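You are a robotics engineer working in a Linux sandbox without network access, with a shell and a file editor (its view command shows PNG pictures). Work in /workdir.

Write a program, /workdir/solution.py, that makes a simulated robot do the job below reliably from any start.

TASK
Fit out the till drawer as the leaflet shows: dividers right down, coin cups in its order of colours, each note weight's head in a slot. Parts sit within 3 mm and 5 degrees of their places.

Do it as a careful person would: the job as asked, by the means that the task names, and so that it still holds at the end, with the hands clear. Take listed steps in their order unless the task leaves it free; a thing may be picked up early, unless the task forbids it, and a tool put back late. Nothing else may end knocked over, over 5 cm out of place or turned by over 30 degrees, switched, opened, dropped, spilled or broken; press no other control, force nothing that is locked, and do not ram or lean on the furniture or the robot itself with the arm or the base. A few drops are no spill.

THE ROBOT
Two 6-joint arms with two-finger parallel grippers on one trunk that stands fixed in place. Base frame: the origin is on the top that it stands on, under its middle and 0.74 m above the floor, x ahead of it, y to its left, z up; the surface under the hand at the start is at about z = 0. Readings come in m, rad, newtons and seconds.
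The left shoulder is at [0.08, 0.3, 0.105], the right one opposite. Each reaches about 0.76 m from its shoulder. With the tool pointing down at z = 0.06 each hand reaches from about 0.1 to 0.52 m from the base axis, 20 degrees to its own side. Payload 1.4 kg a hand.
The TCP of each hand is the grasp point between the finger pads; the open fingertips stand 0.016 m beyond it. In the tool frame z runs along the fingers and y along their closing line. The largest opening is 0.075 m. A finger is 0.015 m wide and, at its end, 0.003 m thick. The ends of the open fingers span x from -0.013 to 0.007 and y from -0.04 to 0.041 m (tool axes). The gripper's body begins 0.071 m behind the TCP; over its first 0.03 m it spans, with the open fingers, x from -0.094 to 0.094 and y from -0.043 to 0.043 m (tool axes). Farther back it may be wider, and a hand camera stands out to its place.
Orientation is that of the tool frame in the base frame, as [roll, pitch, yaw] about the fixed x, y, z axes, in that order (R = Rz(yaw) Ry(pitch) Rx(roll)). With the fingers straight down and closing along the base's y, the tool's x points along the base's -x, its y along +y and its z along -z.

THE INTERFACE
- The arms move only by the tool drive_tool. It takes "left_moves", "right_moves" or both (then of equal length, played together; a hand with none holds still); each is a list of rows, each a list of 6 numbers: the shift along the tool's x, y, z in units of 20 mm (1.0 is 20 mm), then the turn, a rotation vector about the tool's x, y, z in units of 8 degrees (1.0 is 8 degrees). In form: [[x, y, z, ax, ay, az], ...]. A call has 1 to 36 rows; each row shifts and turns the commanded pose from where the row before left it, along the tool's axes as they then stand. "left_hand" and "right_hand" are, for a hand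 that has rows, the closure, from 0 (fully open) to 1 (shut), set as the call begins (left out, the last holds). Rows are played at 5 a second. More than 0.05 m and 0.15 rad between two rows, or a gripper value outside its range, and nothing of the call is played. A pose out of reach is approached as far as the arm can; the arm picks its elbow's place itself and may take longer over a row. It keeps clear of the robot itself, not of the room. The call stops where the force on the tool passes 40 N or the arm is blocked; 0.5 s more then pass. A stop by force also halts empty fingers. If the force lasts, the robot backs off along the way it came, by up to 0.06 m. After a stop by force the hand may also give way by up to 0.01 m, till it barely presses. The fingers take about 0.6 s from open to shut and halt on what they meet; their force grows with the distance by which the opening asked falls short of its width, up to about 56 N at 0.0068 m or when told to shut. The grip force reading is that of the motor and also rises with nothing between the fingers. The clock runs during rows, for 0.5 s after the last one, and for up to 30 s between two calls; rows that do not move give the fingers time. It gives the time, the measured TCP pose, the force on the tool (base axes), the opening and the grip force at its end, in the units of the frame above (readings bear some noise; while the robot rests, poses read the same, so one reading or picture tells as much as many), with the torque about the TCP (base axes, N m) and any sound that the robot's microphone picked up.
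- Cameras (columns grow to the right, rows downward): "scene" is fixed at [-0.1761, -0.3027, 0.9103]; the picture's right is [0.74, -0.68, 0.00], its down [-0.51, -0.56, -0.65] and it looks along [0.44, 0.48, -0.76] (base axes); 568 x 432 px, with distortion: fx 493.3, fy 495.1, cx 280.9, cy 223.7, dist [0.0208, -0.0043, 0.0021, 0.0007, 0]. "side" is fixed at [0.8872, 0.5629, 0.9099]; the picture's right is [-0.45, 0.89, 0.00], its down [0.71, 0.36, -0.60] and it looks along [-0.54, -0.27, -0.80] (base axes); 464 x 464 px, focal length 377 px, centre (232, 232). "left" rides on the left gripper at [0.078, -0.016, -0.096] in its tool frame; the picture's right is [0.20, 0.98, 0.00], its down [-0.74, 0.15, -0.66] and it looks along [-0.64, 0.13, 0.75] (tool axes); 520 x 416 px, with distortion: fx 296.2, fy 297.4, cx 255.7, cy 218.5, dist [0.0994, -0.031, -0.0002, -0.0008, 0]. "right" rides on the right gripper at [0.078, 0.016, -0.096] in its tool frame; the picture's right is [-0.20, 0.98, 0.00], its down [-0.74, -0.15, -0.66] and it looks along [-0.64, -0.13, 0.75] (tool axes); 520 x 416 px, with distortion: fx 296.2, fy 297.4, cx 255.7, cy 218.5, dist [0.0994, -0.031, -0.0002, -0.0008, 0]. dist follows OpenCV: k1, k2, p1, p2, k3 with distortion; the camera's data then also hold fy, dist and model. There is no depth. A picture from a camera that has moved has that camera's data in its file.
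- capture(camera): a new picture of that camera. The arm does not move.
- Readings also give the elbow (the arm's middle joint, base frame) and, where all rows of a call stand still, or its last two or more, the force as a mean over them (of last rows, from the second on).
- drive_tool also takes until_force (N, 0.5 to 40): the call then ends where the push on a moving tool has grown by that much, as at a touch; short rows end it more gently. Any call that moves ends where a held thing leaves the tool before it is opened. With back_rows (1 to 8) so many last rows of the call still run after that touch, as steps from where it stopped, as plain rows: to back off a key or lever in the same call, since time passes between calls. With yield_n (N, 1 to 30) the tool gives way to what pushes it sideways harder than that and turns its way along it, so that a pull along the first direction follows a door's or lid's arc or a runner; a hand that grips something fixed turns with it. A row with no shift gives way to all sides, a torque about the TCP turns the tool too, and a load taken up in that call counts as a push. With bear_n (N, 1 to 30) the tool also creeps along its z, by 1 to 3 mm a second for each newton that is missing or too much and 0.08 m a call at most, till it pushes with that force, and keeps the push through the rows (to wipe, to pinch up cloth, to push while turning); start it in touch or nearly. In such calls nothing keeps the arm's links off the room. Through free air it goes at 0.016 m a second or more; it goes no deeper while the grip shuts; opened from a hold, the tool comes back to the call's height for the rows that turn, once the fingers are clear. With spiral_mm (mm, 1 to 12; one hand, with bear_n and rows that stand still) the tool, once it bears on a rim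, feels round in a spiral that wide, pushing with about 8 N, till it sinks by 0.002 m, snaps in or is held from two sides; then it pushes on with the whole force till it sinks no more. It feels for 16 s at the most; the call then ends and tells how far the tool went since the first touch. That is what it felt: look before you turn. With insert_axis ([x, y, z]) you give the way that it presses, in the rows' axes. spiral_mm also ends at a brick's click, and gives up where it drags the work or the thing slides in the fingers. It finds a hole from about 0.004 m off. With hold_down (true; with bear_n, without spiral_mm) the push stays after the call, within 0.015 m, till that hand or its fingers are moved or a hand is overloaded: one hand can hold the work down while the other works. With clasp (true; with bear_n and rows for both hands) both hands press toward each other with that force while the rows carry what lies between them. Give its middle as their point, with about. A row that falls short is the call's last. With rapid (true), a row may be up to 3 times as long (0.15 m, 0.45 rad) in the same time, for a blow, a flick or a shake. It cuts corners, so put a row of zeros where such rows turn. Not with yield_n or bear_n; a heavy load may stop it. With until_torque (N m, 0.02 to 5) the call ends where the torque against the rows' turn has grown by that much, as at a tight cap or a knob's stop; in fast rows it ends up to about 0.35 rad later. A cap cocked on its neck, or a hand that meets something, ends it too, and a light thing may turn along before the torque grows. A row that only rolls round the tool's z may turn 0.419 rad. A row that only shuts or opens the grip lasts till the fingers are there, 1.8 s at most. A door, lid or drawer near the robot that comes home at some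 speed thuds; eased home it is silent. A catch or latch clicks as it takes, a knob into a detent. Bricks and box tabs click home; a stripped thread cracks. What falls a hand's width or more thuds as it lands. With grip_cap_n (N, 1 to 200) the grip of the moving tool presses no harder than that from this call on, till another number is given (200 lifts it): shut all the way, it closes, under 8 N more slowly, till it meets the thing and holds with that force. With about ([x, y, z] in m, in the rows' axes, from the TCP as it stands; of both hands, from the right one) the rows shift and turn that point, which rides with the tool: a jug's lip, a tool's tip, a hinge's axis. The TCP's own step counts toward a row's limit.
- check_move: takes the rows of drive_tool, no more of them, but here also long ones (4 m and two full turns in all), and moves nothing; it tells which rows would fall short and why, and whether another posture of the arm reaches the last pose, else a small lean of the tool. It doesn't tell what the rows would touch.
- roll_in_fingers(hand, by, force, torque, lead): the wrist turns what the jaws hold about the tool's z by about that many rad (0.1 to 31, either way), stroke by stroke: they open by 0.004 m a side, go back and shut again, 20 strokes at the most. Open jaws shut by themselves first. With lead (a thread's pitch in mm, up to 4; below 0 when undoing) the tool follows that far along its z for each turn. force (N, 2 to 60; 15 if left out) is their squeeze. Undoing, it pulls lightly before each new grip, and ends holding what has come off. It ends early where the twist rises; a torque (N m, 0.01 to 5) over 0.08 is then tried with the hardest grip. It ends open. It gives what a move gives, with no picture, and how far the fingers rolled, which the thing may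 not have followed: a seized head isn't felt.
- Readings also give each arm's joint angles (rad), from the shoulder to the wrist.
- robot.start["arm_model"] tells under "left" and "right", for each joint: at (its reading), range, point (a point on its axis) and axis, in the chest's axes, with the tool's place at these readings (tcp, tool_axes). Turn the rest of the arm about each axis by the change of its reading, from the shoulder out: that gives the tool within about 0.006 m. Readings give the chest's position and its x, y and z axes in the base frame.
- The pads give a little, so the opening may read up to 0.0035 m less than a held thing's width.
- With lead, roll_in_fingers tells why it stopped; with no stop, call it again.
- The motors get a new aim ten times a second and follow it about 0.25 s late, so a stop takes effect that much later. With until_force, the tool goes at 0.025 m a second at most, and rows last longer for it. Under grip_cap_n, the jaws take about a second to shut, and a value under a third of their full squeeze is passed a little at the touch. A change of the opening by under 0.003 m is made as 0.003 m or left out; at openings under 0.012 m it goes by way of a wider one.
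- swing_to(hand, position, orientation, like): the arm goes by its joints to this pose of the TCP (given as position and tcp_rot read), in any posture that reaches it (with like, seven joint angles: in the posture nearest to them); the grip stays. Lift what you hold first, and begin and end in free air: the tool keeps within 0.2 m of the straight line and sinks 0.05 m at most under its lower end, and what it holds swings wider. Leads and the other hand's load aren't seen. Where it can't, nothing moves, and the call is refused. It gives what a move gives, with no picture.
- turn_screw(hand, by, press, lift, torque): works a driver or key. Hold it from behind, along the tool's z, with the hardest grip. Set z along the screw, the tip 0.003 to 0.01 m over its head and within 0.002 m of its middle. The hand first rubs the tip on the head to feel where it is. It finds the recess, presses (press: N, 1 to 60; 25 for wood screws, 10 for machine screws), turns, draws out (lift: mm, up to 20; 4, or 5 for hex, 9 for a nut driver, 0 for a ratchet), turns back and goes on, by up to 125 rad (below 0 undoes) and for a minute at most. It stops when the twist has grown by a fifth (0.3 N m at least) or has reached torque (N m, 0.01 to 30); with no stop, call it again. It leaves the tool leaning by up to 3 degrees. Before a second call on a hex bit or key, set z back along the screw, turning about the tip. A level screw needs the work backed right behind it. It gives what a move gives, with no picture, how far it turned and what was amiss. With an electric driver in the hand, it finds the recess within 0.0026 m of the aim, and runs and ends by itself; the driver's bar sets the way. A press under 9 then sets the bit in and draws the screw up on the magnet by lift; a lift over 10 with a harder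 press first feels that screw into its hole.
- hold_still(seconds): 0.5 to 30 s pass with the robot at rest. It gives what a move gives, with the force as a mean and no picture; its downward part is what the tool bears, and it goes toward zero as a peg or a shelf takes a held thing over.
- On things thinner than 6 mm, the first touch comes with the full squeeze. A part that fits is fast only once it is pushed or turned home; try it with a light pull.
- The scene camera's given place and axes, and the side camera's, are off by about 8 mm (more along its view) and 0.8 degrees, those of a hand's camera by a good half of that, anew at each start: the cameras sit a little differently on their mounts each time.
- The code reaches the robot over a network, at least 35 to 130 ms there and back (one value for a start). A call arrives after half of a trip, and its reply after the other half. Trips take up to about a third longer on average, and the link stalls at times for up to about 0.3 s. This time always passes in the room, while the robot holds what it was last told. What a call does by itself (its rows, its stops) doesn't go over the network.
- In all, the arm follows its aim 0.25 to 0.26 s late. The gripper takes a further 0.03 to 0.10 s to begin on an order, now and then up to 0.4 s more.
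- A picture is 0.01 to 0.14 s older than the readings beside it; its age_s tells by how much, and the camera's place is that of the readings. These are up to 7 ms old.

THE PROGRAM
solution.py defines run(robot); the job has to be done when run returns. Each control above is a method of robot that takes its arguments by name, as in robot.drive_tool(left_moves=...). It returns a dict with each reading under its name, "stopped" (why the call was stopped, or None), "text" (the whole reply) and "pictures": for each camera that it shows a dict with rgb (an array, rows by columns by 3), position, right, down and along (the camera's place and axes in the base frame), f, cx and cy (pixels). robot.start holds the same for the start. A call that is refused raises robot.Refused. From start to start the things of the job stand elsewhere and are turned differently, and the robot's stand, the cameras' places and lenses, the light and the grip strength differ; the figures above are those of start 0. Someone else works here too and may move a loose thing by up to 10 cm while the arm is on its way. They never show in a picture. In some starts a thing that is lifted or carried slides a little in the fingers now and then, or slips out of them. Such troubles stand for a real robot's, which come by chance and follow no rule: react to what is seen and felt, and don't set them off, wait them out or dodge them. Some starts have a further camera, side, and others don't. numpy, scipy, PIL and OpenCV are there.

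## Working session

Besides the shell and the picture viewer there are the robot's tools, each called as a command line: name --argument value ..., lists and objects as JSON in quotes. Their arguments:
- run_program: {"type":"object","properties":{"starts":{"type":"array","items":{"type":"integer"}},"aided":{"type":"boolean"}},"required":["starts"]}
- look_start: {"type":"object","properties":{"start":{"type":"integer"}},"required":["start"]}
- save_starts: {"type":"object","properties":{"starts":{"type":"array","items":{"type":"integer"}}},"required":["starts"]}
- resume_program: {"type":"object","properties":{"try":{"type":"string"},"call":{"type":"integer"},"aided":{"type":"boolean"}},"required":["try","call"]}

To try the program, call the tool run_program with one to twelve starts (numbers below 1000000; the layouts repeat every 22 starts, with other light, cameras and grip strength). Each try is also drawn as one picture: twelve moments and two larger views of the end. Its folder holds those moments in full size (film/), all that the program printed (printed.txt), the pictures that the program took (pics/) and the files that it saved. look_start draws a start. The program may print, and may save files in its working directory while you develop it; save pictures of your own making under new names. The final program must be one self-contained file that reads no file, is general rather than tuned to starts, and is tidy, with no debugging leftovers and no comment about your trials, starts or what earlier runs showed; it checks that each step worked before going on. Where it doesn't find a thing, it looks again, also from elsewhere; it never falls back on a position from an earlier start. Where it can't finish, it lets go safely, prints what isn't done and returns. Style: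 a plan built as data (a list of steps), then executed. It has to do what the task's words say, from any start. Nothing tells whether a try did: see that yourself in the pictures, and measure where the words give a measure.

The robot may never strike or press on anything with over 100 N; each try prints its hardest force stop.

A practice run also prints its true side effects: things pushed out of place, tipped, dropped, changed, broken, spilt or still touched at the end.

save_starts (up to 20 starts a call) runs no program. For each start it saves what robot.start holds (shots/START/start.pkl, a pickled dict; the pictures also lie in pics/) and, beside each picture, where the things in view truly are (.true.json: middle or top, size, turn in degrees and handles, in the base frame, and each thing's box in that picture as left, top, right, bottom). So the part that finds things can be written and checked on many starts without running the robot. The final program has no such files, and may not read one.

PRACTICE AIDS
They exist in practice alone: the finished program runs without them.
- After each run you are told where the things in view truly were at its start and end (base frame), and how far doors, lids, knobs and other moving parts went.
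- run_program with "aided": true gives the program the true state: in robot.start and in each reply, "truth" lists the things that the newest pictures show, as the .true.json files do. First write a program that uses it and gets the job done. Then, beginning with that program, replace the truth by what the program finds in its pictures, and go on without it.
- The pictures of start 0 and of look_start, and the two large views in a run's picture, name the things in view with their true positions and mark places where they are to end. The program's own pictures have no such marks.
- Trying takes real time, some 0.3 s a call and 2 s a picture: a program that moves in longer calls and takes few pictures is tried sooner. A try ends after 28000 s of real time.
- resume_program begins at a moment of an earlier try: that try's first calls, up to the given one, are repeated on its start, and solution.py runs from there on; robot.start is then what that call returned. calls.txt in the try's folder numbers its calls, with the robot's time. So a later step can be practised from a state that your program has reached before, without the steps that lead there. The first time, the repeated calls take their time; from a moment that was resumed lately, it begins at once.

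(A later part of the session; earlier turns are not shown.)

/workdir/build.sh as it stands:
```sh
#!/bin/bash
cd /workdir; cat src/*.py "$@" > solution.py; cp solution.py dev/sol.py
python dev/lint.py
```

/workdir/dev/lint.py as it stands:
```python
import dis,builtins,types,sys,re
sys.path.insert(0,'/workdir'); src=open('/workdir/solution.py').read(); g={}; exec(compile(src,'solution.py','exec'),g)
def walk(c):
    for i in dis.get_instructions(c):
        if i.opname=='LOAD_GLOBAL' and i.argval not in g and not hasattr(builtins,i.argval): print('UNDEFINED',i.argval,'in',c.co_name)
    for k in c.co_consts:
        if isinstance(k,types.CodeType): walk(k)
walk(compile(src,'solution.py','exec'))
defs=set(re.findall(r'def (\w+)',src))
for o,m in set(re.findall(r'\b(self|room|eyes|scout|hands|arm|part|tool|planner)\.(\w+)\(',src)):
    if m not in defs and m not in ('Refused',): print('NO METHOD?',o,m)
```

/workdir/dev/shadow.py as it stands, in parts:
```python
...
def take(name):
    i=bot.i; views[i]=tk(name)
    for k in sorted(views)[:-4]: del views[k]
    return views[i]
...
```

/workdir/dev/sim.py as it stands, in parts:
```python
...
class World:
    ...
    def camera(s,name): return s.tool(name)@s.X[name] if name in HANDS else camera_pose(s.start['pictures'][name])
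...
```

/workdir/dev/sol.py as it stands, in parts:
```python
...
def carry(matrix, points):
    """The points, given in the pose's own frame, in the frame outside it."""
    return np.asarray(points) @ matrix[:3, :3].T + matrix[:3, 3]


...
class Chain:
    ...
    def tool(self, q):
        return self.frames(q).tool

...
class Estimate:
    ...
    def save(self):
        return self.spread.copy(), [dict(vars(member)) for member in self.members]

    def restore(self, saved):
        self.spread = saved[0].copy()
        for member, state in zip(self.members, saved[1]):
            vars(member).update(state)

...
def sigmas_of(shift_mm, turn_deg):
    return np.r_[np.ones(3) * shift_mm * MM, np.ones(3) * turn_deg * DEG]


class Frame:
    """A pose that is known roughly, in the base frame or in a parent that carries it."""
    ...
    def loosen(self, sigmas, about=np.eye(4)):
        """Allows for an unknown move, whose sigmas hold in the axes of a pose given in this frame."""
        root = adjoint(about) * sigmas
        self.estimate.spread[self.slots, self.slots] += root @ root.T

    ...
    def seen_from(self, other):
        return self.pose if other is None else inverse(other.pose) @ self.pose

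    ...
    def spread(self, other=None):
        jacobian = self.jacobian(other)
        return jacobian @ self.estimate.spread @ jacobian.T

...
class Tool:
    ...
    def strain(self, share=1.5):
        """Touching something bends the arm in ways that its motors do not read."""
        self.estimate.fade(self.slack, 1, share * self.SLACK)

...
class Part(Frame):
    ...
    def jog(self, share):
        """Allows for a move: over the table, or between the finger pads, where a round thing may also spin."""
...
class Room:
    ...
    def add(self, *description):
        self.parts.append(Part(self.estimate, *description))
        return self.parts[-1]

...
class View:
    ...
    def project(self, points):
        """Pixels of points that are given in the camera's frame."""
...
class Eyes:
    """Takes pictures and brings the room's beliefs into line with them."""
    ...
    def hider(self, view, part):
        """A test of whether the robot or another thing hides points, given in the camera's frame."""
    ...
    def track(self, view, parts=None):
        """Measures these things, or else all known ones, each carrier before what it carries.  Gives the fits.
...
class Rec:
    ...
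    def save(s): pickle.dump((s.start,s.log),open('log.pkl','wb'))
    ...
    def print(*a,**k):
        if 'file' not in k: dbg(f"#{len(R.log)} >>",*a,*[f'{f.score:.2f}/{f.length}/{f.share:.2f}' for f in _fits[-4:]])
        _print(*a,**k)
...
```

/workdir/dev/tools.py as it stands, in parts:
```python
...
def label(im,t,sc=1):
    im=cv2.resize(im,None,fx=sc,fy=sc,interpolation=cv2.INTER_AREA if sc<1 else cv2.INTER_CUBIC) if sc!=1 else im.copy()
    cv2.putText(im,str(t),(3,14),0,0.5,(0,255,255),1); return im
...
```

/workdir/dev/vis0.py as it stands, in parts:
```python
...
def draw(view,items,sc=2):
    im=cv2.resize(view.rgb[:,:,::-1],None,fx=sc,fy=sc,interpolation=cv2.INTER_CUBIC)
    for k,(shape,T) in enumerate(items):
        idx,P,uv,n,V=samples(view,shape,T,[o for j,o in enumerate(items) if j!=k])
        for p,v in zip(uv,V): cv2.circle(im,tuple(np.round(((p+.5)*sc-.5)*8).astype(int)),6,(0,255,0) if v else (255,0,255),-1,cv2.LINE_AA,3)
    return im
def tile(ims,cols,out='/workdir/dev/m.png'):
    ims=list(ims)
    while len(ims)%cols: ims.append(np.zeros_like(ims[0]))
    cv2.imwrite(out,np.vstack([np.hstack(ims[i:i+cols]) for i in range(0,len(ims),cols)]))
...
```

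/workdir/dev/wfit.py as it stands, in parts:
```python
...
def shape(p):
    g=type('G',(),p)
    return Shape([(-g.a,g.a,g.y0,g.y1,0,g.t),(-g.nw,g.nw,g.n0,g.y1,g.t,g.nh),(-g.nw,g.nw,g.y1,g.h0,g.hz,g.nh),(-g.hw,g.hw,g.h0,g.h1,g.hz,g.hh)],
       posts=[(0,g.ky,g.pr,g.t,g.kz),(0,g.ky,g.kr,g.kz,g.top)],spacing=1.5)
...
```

```bash
cd /workdir; export OMP_NUM_THREADS=1 OPENBLAS_NUM_THREADS=1; ./build.sh; V=1 python dev/shadow.py 030_start19 160 240 > /tmp/a.txt 2>&1 & V=1 SC=0.8 D=485,489,491,493,613,615 python dev/shadow.py 030_start12 470 620 2>&1 | grep -v "check b\|check r. l"; wait; cat /tmp/a.txt
```

```text
474 grasp re r E None 96/420 cam [ 76.3  14.7 -94.6] [0.4 0.7 0.7]
476 grasp re r E None 96/420 cam [ 76.3  14.7 -94.6] [0.4 0.7 0.7]
482 check re r E None 0/0 69/399 81/999 0/0 cam [ 76.4  14.4 -94.5] [0.4 0.6 0.7]
485 check re r E None 0/0 70/399 82/999 0/0 cam [ 76.4  14.3 -94.5] [0.4 0.6 0.7]
489 grasp re l E None 43/1086 cam [ 74.2 -20.  -92.7] [0.2 0.3 0.4]
491 grasp re l E None 41/948 cam [ 74.2 -20.  -92.7] [0.2 0.3 0.4]
503 check re r E None 0/0 91/399 0/0 76/459 cam [ 76.6  14.3 -94.1] [0.3 0.6 0.6]
506 check re r E None 0/0 84/396 0/0 88/270 cam [ 76.7  14.3 -94. ] [0.3 0.6 0.6]
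509 check re r E None 0/0 85/393 0/0 90/261 cam [ 76.7  14.3 -94. ] [0.3 0.6 0.6]
512 check re r E None 0/0 86/393 0/0 90/252 cam [ 76.7  14.3 -94. ] [0.3 0.6 0.6]
517 let_go re r E None 0/0 92/420 0/0 89/291 cam [ 76.6  14.3 -93.9] [0.3 0.5 0.6]
530 grasp bl r E None 78/1095 cam [ 76.8  14.3 -93.6] [0.3 0.5 0.5]
532 grasp bl r E None 61/987 cam [ 76.7  14.3 -93.7] [0.3 0.5 0.5]
554 let_go bl r E None 78/342 78/1059 0/0 76/909 cam [ 76.7  14.3 -93.4] [0.3 0.4 0.5]
562 grasp bl l E None 82/1068 cam [ 74.2 -20.  -92.7] [0.2 0.3 0.4]
564 grasp bl l E None 67/1005 cam [ 74.2 -20.  -92.7] [0.2 0.3 0.4]
590 let_go bl l E [ 0.  -1.1 -0.1 -0.1] 78/1332 68/696 66/1656 84/435 cam [ 74.2 -20.  -92.7] [0.2 0.3 0.3]
596 grasp re r E None 91/543 cam [ 76.7  14.3 -93.4] [0.3 0.4 0.5]
598 grasp re r E None 87/558 cam [ 76.7  14.3 -93.3] [0.3 0.4 0.5]
600 grasp re r E None 89/558 cam [ 76.7  14.3 -93.3] [0.3 0.4 0.5]
606 check re r E None 19/666 61/474 81/990 0/0 cam [ 76.7  14.2 -93.3] [0.3 0.4 0.5]
609 check re r E None 66/639 62/477 81/990 0/0 cam [ 76.7  14.2 -93.3] [0.3 0.4 0.5]
613 grasp re l E None 44/1071 cam [ 74.2 -20.  -92.8] [0.2 0.3 0.3]
615 grasp re l E None 19/912 cam [ 74.2 -20.  -92.8] [0.2 0.3 0.3]
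030_start12 cup      n=  6 rms [0.38 0.65 0.49 0.41] >2mm 0 >3.5 0 scores [74. 57. 63. 49.]
  unseen 585b/che 615r/gra cpu 48
160 grasp sh l E None 77/474 cam [ 73.3 -14.3 -95.6] [0.3 0.6 0.9]
182 grasp sh l E [-0.  -0.6 -0.5  0.3] 78/210 cam [ 73.2 -14.4 -94.3] [0.3 0.5 0.6]
184 grasp sh l E [-0.  -0.6 -0.4  0.3] 84/279 cam [ 73.2 -14.4 -94.2] [0.3 0.4 0.6]
186 grasp sh l E [-0.  -0.7 -0.4  0.3] 87/267 cam [ 73.2 -14.4 -94.2] [0.3 0.4 0.6]
192 check sh l E [-0.9 -1.2 -0.8 -0.2] 0/0 64/267 0/0 0/0 cam [ 73.2 -14.5 -94.2] [0.3 0.4 0.6]
195 check sh l E [-1.  -1.4 -0.7 -0.6] 0/0 68/267 0/0 0/0 cam [ 73.2 -14.5 -94.3] [0.3 0.4 0.6]
199 grasp sh r E [-5.5  1.9 -3.5 -1. ] 59/411 cam [ 72.4   8.8 -96.6] [1.2 0.9 1.1]
201 grasp sh r E [-5.4  1.8 -4.4 -1.2] 52/498 cam [ 72.5   9.  -96.5] [1.2 0.8 1.1]
209 check sh r E [-0.9 -6.2  2.7  2.6] 0/0 41/336 87/570 0/0 cam [ 72.4   8.5 -96. ] [0.5 0.8 0.9]
215 check sh r E [-7.9 -7.2  3.7  0.1] 69/1317 33/336 81/1365 42/756 cam [ 73.3   8.6 -95.7] [0.5 0.7 0.8]
219 check sh r E [-7.1 -6.3  4.7  0.2] 77/1335 22/342 82/1368 41/942 cam [ 73.8   8.5 -95.6] [0.5 0.7 0.8]
224 check sh r E [-7.1 -6.   4.1 -0.3] 77/1242 25/345 83/1440 41/1002 cam [ 74.2   8.6 -95.4] [0.5 0.7 0.8]
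227 check sh r E [-7.3 -7.4  4.9  0.7] 76/1344 30/348 82/1281 44/903 cam [ 74.4   8.6 -95.2] [0.5 0.7 0.8]
231 check sh r E [-7.1 -7.5  4.8  0.3] 77/1179 17/345 82/1470 40/903 cam [ 74.4   8.7 -95.2] [0.5 0.6 0.8]
234 check sh r E [-7.8 -6.9  5.9 -0.2] 76/1191 5/354 83/1461 44/870 cam [ 74.5   8.7 -95.1] [0.4 0.6 0.8]
237 check sh r E [-6.5 -6.6  4.7  0.6] 76/1197 10/351 82/1473 58/900 cam [ 74.4   8.7 -95.2] [0.4 0.6 0.8]
240 check sh r E [-6.6 -7.3  5.   1. ] 77/1230 14/345 82/1467 61/918 cam [ 74.4   8.7 -95.2] [0.4 0.6 0.8]
030_start19 divider  n= 11 rms [6.14 6.21 4.13 0.91] >2mm 9 >3.5 9 scores [55. 30. 68. 34.]
  unseen 182s/gra cpu 20
```

View /workdir/dev/m.png

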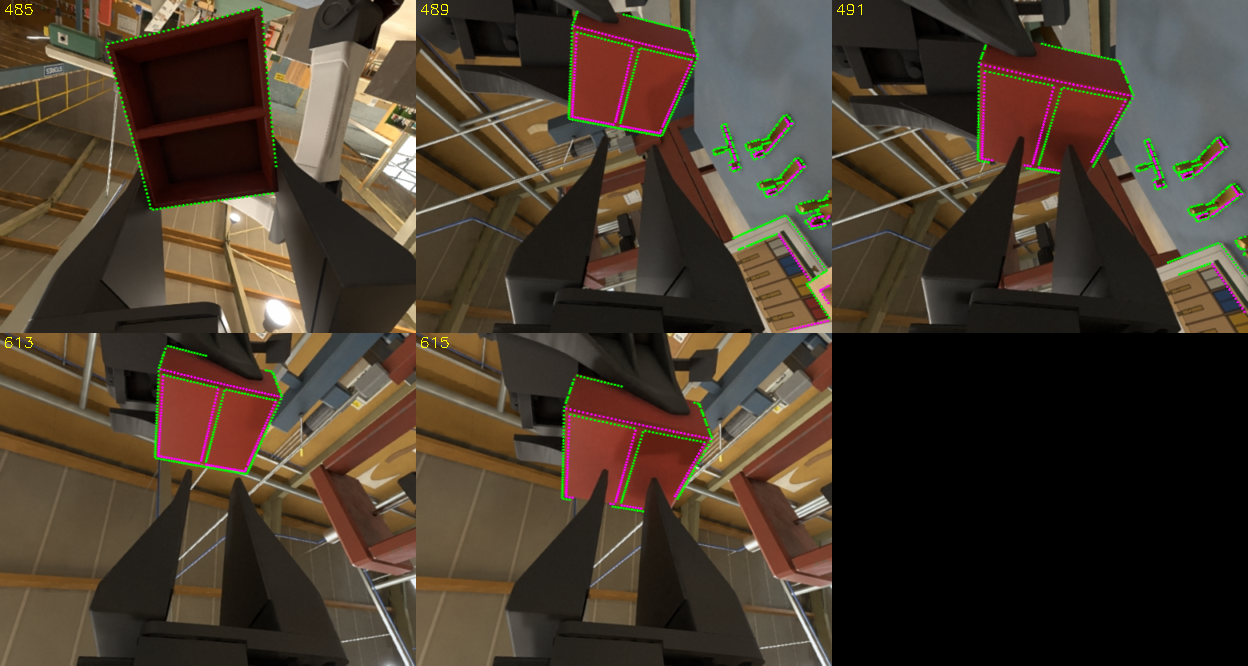

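```bash
cd /workdir; export OMP_NUM_THREADS=1 OPENBLAS_NUM_THREADS=1; cat > /tmp/p_cam.py <<'EOF'
_last={}
def HOOK(L):
    room=L['room']
    for h,a in room.arms.items():
        c=a.camera.local[:3,3]*1e3
        if h not in _last or np.abs(c-_last[h]).max()>1.0:
            _last[h]=c; print(L['op']['i'],h,L['op']['by'],c.round(1),(np.sqrt(np.diag(a.camera.spread(a.tool)))[:3]*1e3).round(1),'held' if a.held else '')
EOF
(for r in 19 5; do PATCH=/tmp/p_cam.py python dev/shadow.py 030_start$r; done > /tmp/a.txt 2>&1) & for r in 12 8; do PATCH=/tmp/p_cam.py python dev/shadow.py 030_start$r; done; wait; cat /tmp/a.txt
```

```text
72 left grasp [ 72.7 -20.7 -91.2] [1.  0.7 1. ] 
72 right grasp [ 76.7  15.2 -97.5] [2.7 2.2 2.7] 
82 right check [ 77.7  14.  -97.3] [1.9 2.  1.8] 
86 left check [ 73.5 -20.2 -92.2] [0.4 0.5 0.8] held
214 right grasp [ 76.7  13.4 -97.7] [1.6 1.6 1.6] 
226 right check [ 76.6  15.4 -98.2] [0.6 1.6 1.4] held
235 right check [ 76.4  14.7 -97. ] [0.6 1.5 1.3] held
348 right check [ 77.2  14.4 -95.1] [0.5 1.3 1.1] 
393 right check [ 76.2  14.3 -95.2] [0.5 1.  0.9] 
503 right check [ 76.6  14.3 -94.1] [0.3 0.6 0.6] held
030_start12 divider  n= 44 rms [0.58 0.53 1.03 0.36] >2mm 0 >3.5 0 scores [77. 64. 71. 68.]
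030_start12 cup      n= 16 rms [0.91 0.68 0.46 0.49] >2mm 1 >3.5 0 scores [64. 63. 68. 57.]
  unseen 585b/che 615r/gra 662r/gra 664r/gra cpu 53
65 left grasp [ 78.3 -13.1 -96.9] [1.5 2.  2. ] 
65 right grasp [  80.1   18.8 -100.3] [1.3 1.  1.3] 
120 right grasp [  80.3   20.3 -100.8] [1.  0.7 0.8] 
267 left check [ 78.6 -13.1 -97.9] [0.4 0.5 0.7] 
030_start8 divider  n= 60 rms [0.57 0.6  0.57 0.28] >2mm 1 >3.5 0 scores [71. 61. 75. 75.]
030_start8 cup      n= 22 rms [0.31 1.1  0.68 0.4 ] >2mm 3 >3.5 0 scores [49. 66. 63. 57.]
030_start8 weight   n= 40 rms [0.89 0.91 0.9  0.74] >2mm 2 >3.5 1 scores [74. 44. 78. 45.]
  unseen 482b/che 554r/che 684n/che 687n/che 732n/che 772n/che cpu 97
68 left grasp [ 74.6 -14.8 -95.9] [1.1 0.9 1.2] 
68 right grasp [  76.7    8.  -107.3] [1.7 1.5 2.1] 
78 right check [  74.1    7.4 -100.8] [1.6 1.  1.6] 
114 left check [ 73.5 -14.3 -95.8] [0.4 0.7 1. ] held
114 right check [ 72.8   7.5 -97.5] [1.5 0.9 1.3] 
182 left grasp [ 73.2 -14.4 -94.3] [0.3 0.5 0.6] 
182 right grasp [ 72.3   7.5 -96.4] [1.5 0.9 1.2] 
199 right grasp [ 72.4   8.8 -96.6] [1.2 0.9 1.1] 
219 right check [ 73.8   8.5 -95.6] [0.5 0.7 0.8] held
287 right check [ 74.9   8.8 -95. ] [0.4 0.6 0.8] held
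370 right grasp [ 75.7   8.9 -93.4] [0.4 0.4 0.7] 
517 right check [ 75.5   9.9 -93.9] [0.4 0.4 0.6] held
030_start19 divider  n=108 rms [4.24 5.36 3.82 0.61] >2mm 71 >3.5 68 scores [73. 32. 71. 56.]
  unseen 182s/gra cpu 95
65 left grasp [ 76.6 -16.3 -92.7] [1.1 1.1 1.1] 
65 right grasp [ 79.7  16.6 -92.9] [1.7 1.3 2.6] 
75 right check [ 78.9  17.2 -90.6] [1.4 1.2 1.6] 
207 right check [ 78.9  22.2 -91.5] [0.5 0.9 1.1] held
299 right grasp [ 78.8  22.3 -90.3] [0.4 0.4 0.6] 
030_start5 divider  n= 38 rms [0.6  0.67 0.87 0.27] >2mm 0 >3.5 0 scores [70. 63. 65. 60.]
030_start5 cup      n= 27 rms [1.09 0.81 0.54 0.86] >2mm 3 >3.5 1 scores [50. 58. 59. 52.]
030_start5 weight   n= 53 rms [0.93 0.73 0.84 1.07] >2mm 3 >3.5 0 scores [68. 41. 75. 38.]
  unseen 414r/che 478b/che 550y/che 587n/che 599n/che 631n/gra 706n/gra 753n/che 756n/che cpu 114
```

```bash
cd /workdir; export OMP_NUM_THREADS=1 OPENBLAS_NUM_THREADS=1; cat > /tmp/p_zoom.py <<'EOF'
import os
_ims=[]
def HOOK(L):
    import tools
    for i in L['idx']:
        if str(i) in os.environ['Z'].split(','):
            v=L['views'][i]; p=L['part']; q=v.project(carry(p.seen_from(v.camera),p.shape.corners)); c=(q.min(0)+q.max(0))/2; h=max(np.ptp(q,axis=0).max()/2,30)
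            x,y=np.clip(c-h,0,None); sc=400/(2*h)
            a=tools.draw(L['eyes'],v,[p],sc,(x,y,2*h,2*h)); b=tools.draw(L['eyes'],v,[L['room'].leaflet],sc,(x,y,2*h,2*h))
            _ims.extend([tools.label(a,i),b]); tools.tile(_ims,4)
EOF
Z=631,706,599,600,753,754 PATCH=/tmp/p_zoom.py V=1 python dev/shadow.py 030_start5 575 760 | cut -c1-90
```

```text
578 check no r E [ 0.2 -0.5 -0.1 -0. ] 66/1239 35/561 83/1674 42/570 cam [ 79.   22.2 -89.
581 check no r E [ 0.9 -0.6 -0.6  0.2] 67/1296 32/561 84/1647 40/576 cam [ 79.   22.2 -89.
584 check no r E [-0.1 -0.3  0.  -0.1] 68/1290 40/558 84/1674 36/597 cam [ 79.   22.2 -89.
587 check no r E [ 0.1 -0.7  0.4  0.1] 66/1278 37/558 84/1674 38/588 cam [ 79.   22.2 -89.
590 check no r E [ 0.3 -0.6  0.3  0.1] 66/1320 41/558 84/1662 41/597 cam [ 79.   22.3 -89.
593 check no r E [-0.1 -0.6  0.2 -0.2] 67/1134 36/561 84/1596 42/447 cam [ 79.   22.3 -89.
596 check no r E [ 0.3 -0.8 -0.1 -0.9] 68/1038 31/567 84/1521 45/336 cam [ 79.   22.3 -89.
599 check no r E [ 0.3 -0.9 -0.3 -0.8] 69/849 21/567 84/1425 34/285 cam [ 79.   22.2 -89.7
604 let_go no r E [ 0.6 -0.5  0.2  0.7] 68/1446 42/543 85/1725 48/417 cam [ 79.   22.3 -89
613 grasp no r E None 48/837 cam [ 79.   22.3 -89.7] [0.2 0.2 0.4]
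615 grasp no r E None 41/951 cam [ 79.   22.3 -89.7] [0.2 0.2 0.4]
631 grasp no r E None 24/555 cam [ 79.   22.3 -89.7] [0.2 0.2 0.4]
633 grasp no r E None 44/645 cam [ 79.   22.3 -89.8] [0.2 0.2 0.4]
635 grasp no r E None 46/657 cam [ 79.   22.3 -89.8] [0.2 0.2 0.4]
641 check no r E [-0.2 -0.2 -2.3 -2.6] 80/1689 42/573 0/0 0/0 cam [ 79.   22.4 -89.8] [0.2
644 check no r E [-0.2  0.1 -1.4 -2.9] 80/1728 46/573 0/0 0/0 cam [ 79.   22.4 -89.8] [0.2
648 grasp no l E [-0.4  0.2 -1.7 -1.7] 53/615 cam [ 76.5 -15.6 -93.1] [0.2 0.3 0.4]
650 grasp no l E [-0.5  0.3 -1.8 -1.3] 51/717 cam [ 76.5 -15.6 -93.2] [0.2 0.3 0.4]
659 check no l E [ 0.8 -0.2 -0.1 -0.3] 89/1134 56/702 0/0 0/0 cam [ 76.5 -15.6 -93.1] [0.2
665 check no l E [-0.   1.4 -0.9  0.4] 79/906 46/705 73/891 45/762 cam [ 76.5 -15.6 -93.2]
669 check no l E [-0.   0.7 -0.5  1. ] 75/816 41/705 72/897 43/678 cam [ 76.5 -15.6 -93.1]
672 check no l E [-0.7  1.  -0.4  0.6] 76/801 43/702 75/945 28/681 cam [ 76.5 -15.6 -93.1]
675 check no l E [-0.4  1.7 -1.8  1.5] 73/750 44/645 71/900 41/582 cam [ 76.5 -15.6 -93.1]
678 check no l E [-0.7  1.2 -0.9  1.6] 70/648 41/615 72/903 50/498 cam [ 76.5 -15.6 -93.1]
681 check no l E [-0.9  1.3 -0.9  1.7] 63/420 24/612 71/831 44/306 cam [ 76.5 -15.6 -93.1]
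684 check no l E [-2.3  1.1 -2.2  2.8] 30/417 24/612 71/837 49/303 cam [ 76.5 -15.6 -93.1]
687 check no l E [-2.2  1.2 -2.5  3. ] 23/399 23/612 69/837 47/306 cam [ 76.5 -15.6 -93.1]
690 check no l E [-0.7  1.6 -0.7  2.6] 63/414 19/609 69/837 48/291 cam [ 76.5 -15.6 -93.1]
693 check no l E [-2.1  1.3 -2.3  3. ] 31/402 20/612 69/840 49/297 cam [ 76.5 -15.6 -93.1]
698 let_go no l E [-0.1  0.2 -0.4  0.7] 82/954 43/600 77/1044 24/291 cam [ 76.5 -15.6 -93.
704 grasp no l E [-0.2  0.5 -0.7  0.5] 48/564 cam [ 76.5 -15.6 -93.1] [0.2 0.2 0.4]
706 grasp no l E [-0.2  0.5 -0.7  0.5] 21/747 cam [ 76.5 -15.6 -93.1] [0.2 0.2 0.4]
719 grasp no r E None 56/663 cam [ 78.9  22.4 -89.9] [0.2 0.2 0.3]
721 grasp no r E None 52/888 cam [ 78.9  22.4 -89.9] [0.2 0.2 0.3]
723 grasp no r E None 55/825 cam [ 78.9  22.4 -89.9] [0.2 0.2 0.3]
731 check no r E [ 0.1  0.4 -0.4  0.3] 64/1452 40/735 85/906 46/597 cam [ 78.9  22.4 -89.9
735 check no r E [ 0.3 -0.1 -0.3 -0. ] 64/1272 42/741 83/795 43/546 cam [ 78.9  22.4 -89.9
738 check no r E [ 0.6 -0.1 -0.1  0.1] 63/1257 42/741 84/777 44/549 cam [ 78.9  22.4 -89.9
741 check no r E [0.7 0.2 0.4 0.1] 63/1263 42/741 83/795 43/546 cam [ 78.9  22.4 -89.9] [0
744 check no r E [ 0.6  0.1  0.3 -0. ] 64/1275 43/741 84/780 42/558 cam [ 78.9  22.4 -89.9
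747 check no r E [ 0.3  0.2 -0.5 -0.1] 63/1287 43/741 84/789 43/555 cam [ 78.9  22.4 -89.9
750 check no r E [ 0.6  0.4  0.1 -0.2] 63/1080 42/687 85/714 45/468 cam [ 78.9  22.4 -89.9
753 check no r E [-0.2  0.4 -0.1 -0. ] 64/933 38/633 85/690 38/381 cam [ 78.9  22.4 -89.9]
756 check no r E [ 1.1  0.8 -0.8  0.1] 35/624 28/630 88/582 29/255 cam [ 78.9  22.4 -89.9]
030_start5 weight   n= 32 rms [0.83 0.82 1.   1.36] >2mm 3 >3.5 0 scores [64. 37. 72. 38.]
  unseen 587n/che 599n/che 631n/gra 706n/gra 753n/che 756n/che cpu 90
```

View /workdir/dev/m.png

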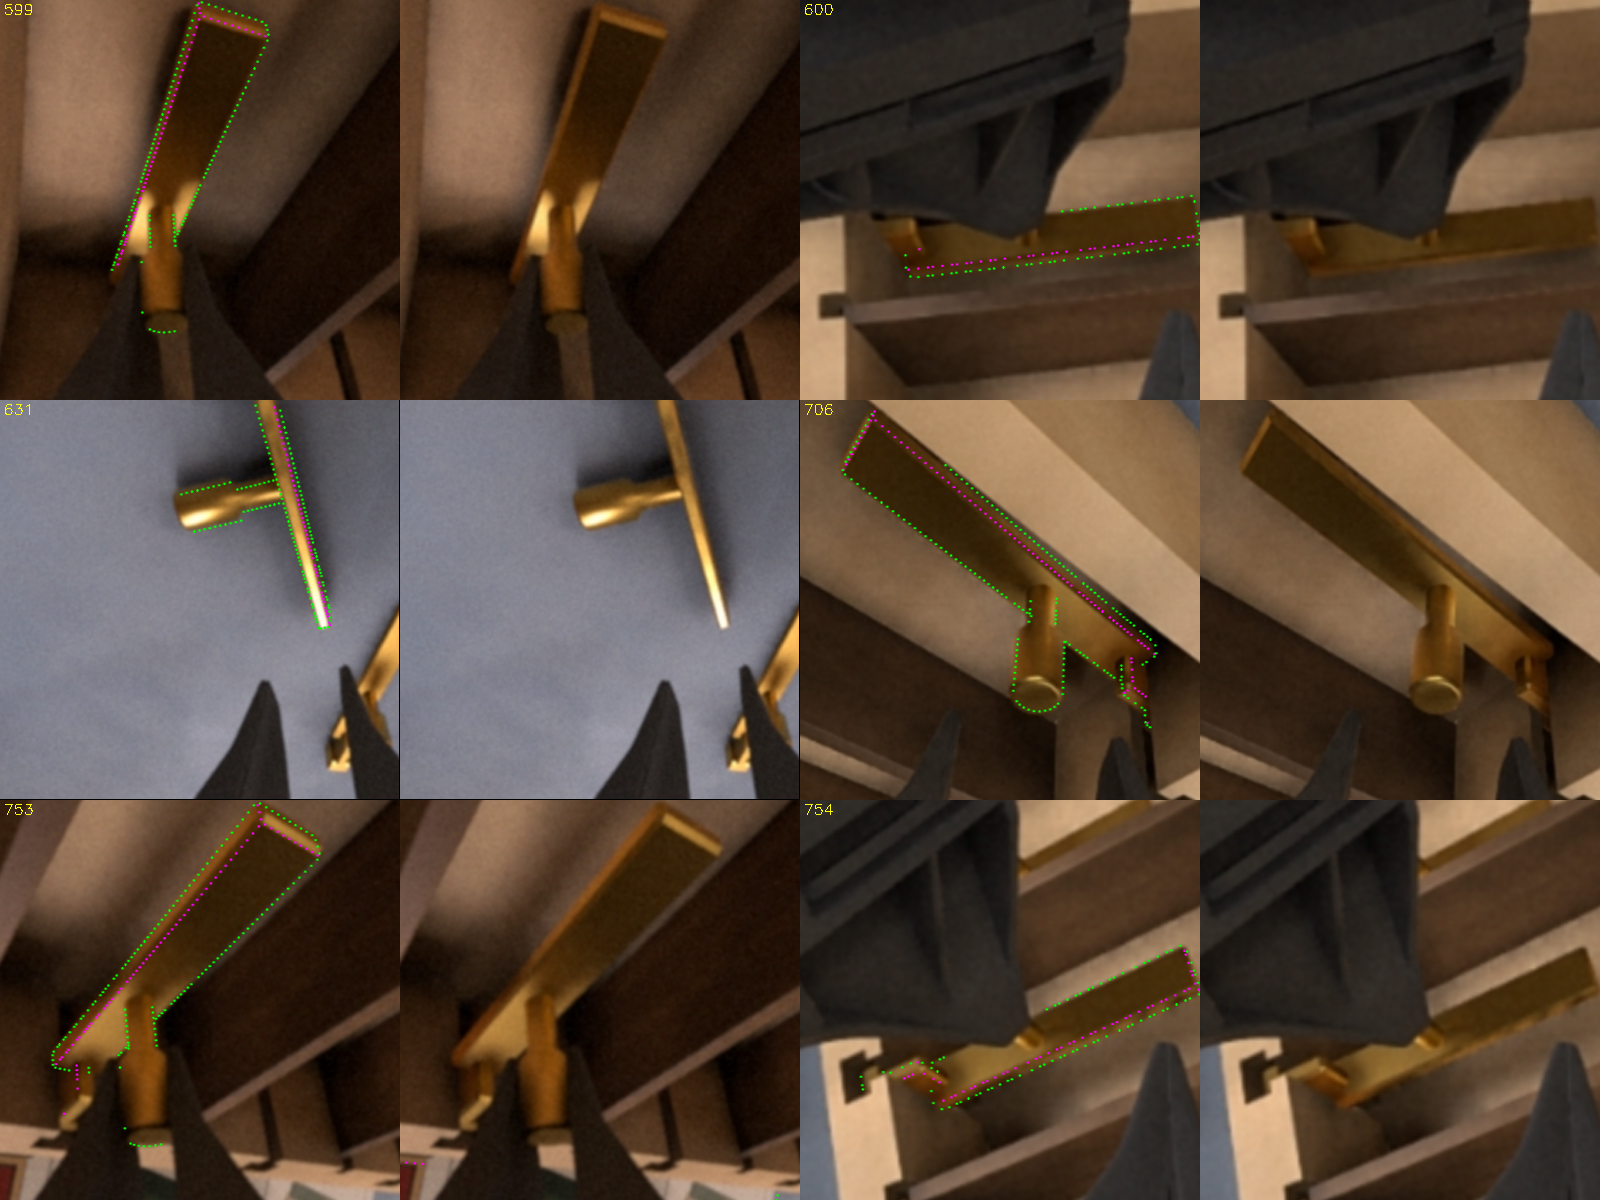

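```bash
cd /workdir; export OMP_NUM_THREADS=1 OPENBLAS_NUM_THREADS=1; cat > /tmp/p_v1.py <<'EOF'
import os
VAR=os.environ.get('VAR','')
def is_good(found):
    return found.score > 0.4 and found.length > 70 and found.share > 0.3 or found.score > 0.65 and found.length > 300
if 'a' in VAR:
    _ec=edge_candidates
    _rf=refine
    def refine(view,part,*a):
        f=_rf(view,part,*a)
        return f._replace(score=f.score*1.3) if part.paint=='brass' else f
_att=Frame.attach; _gripped=set()
def attach(self,parent):
    _att(self,parent)
    if isinstance(parent,Tool) and parent not in _gripped and 'c' in VAR:
        _gripped.add(parent)
        cam=[m for m in self.estimate.members if type(m) is Frame and m.parent is parent][0]
        cam.loosen(sigmas_of(3,0))
Frame.attach=attach
def watch(self, arms, parts):
    estimate, views, trials = self.room.estimate, [self.take(arm.hand) for arm in arms], []
    before = estimate.save()
    for share, handicap in ((0, 0), (1, 0.12), (2.5, 0.2)):
        estimate.restore(before)
        for part in parts:
            part.jog(share)
        for arm in arms:
            arm.tool.strain(2 * share)
            if 'd' in VAR and arm.held and share>2: arm.camera.loosen(sigmas_of(3,0))
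        fits = [pair for view in views for pair in self.track(view, parts).items()]
        seen={part for part, found in fits if is_good(found)}
        done=all(found.score > 0.6 or found.length < 70 for _, found in fits)
        if 'b' in VAR and not (done and share==0):
            fits=[(p,refine(v,p,*[p.seen_from(v.camera)]*2,np.eye(6)*1e12,self.hider(v,p))) for v in views for p in parts]
        merit = sum(found.score * min(1, found.length / 250) for _, found in fits) - handicap*(0.6 if 'h' in VAR else 1)
        trials.append((merit, seen, estimate.save()))
        if done: break
    _, seen, best = max(trials, key=lambda trial: trial[0])
    estimate.restore(best)
    return seen
Eyes.watch=watch
EOF
cat > dev/shall.sh <<'EOF'
#!/bin/bash
# shadow on all recorded runs
cd /workdir; export OMP_NUM_THREADS=1 OPENBLAS_NUM_THREADS=1
ls dev/ops/${1:-*}.ops | xargs -n1 basename | sed 's/.ops//' | xargs -P2 -I{} sh -c 'python dev/shadow.py {} > /tmp/sh_{}.txt 2>&1'
for f in $(ls dev/ops/${1:-*}.ops | xargs -n1 basename | sed 's/.ops//'); do cat /tmp/sh_$f.txt; done
EOF
chmod +x dev/shall.sh; VAR=abcd PATCH=/tmp/p_v1.py dev/shall.sh; VAR=abd PATCH=/tmp/p_v1.py dev/shall.sh
```

```text
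030_start12 divider  n= 44 rms [0.57 0.52 1.02 0.36] >2mm 0 >3.5 0 scores [77. 64. 71. 69.]
030_start12 cup      n= 16 rms [0.89 0.67 0.46 0.5 ] >2mm 1 >3.5 0 scores [65. 63. 68. 56.]
  unseen 403y/che 585b/che 615r/gra 662r/gra 664r/gra cpu 63
030_start19 divider  n=108 rms [0.97 1.27 0.91 0.36] >2mm 7 >3.5 3 scores [74. 58. 72. 62.]
  unseen 182s/gra cpu 88
030_start5 divider  n= 38 rms [0.59 0.55 0.75 0.2 ] >2mm 0 >3.5 0 scores [70. 63. 65. 60.]
030_start5 cup      n= 27 rms [1.19 0.82 0.56 0.91] >2mm 3 >3.5 2 scores [50. 58. 60. 52.]
030_start5 weight   n= 53 rms [0.94 0.68 0.8  0.97] >2mm 2 >3.5 0 scores [69. 56. 75. 51.]
  unseen 414r/che 478b/che 550y/che cpu 132
030_start8 divider  n= 60 rms [0.55 0.59 0.55 0.28] >2mm 1 >3.5 0 scores [70. 60. 75. 75.]
030_start8 cup      n= 22 rms [0.3  1.17 0.6  0.4 ] >2mm 4 >3.5 0 scores [51. 66. 65. 60.]
030_start8 weight   n= 40 rms [0.92 0.88 0.9  0.76] >2mm 1 >3.5 1 scores [73. 57. 78. 59.]
  unseen 482b/che 516y/che 554r/che 684n/che 687n/che cpu 104
030_start12 divider  n= 44 rms [0.58 0.53 1.03 0.36] >2mm 0 >3.5 0 scores [77. 64. 71. 68.]
030_start12 cup      n= 16 rms [0.91 0.67 0.46 0.49] >2mm 1 >3.5 0 scores [64. 63. 68. 56.]
  unseen 585b/che 615r/gra 662r/gra 664r/gra cpu 63
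030_start19 divider  n=108 rms [0.99 1.25 1.08 0.42] >2mm 9 >3.5 4 scores [74. 58. 71. 62.]
  unseen 182s/gra cpu 89
030_start5 divider  n= 38 rms [0.54 0.55 0.87 0.24] >2mm 0 >3.5 0 scores [70. 63. 65. 60.]
030_start5 cup      n= 27 rms [1.12 0.79 0.54 0.89] >2mm 3 >3.5 1 scores [50. 58. 60. 52.]
030_start5 weight   n= 53 rms [0.95 0.68 0.8  0.95] >2mm 2 >3.5 0 scores [69. 56. 75. 51.]
  unseen 414r/che 478b/che 550y/che cpu 132
030_start8 divider  n= 60 rms [0.57 0.6  0.57 0.28] >2mm 1 >3.5 0 scores [71. 61. 75. 75.]
030_start8 cup      n= 22 rms [0.28 1.24 0.72 0.42] >2mm 4 >3.5 0 scores [52. 66. 65. 59.]
030_start8 weight   n= 40 rms [0.89 0.93 0.86 0.73] >2mm 2 >3.5 0 scores [73. 57. 78. 59.]
  unseen 482b/che 554r/che 684n/che 687n/che cpu 105
```

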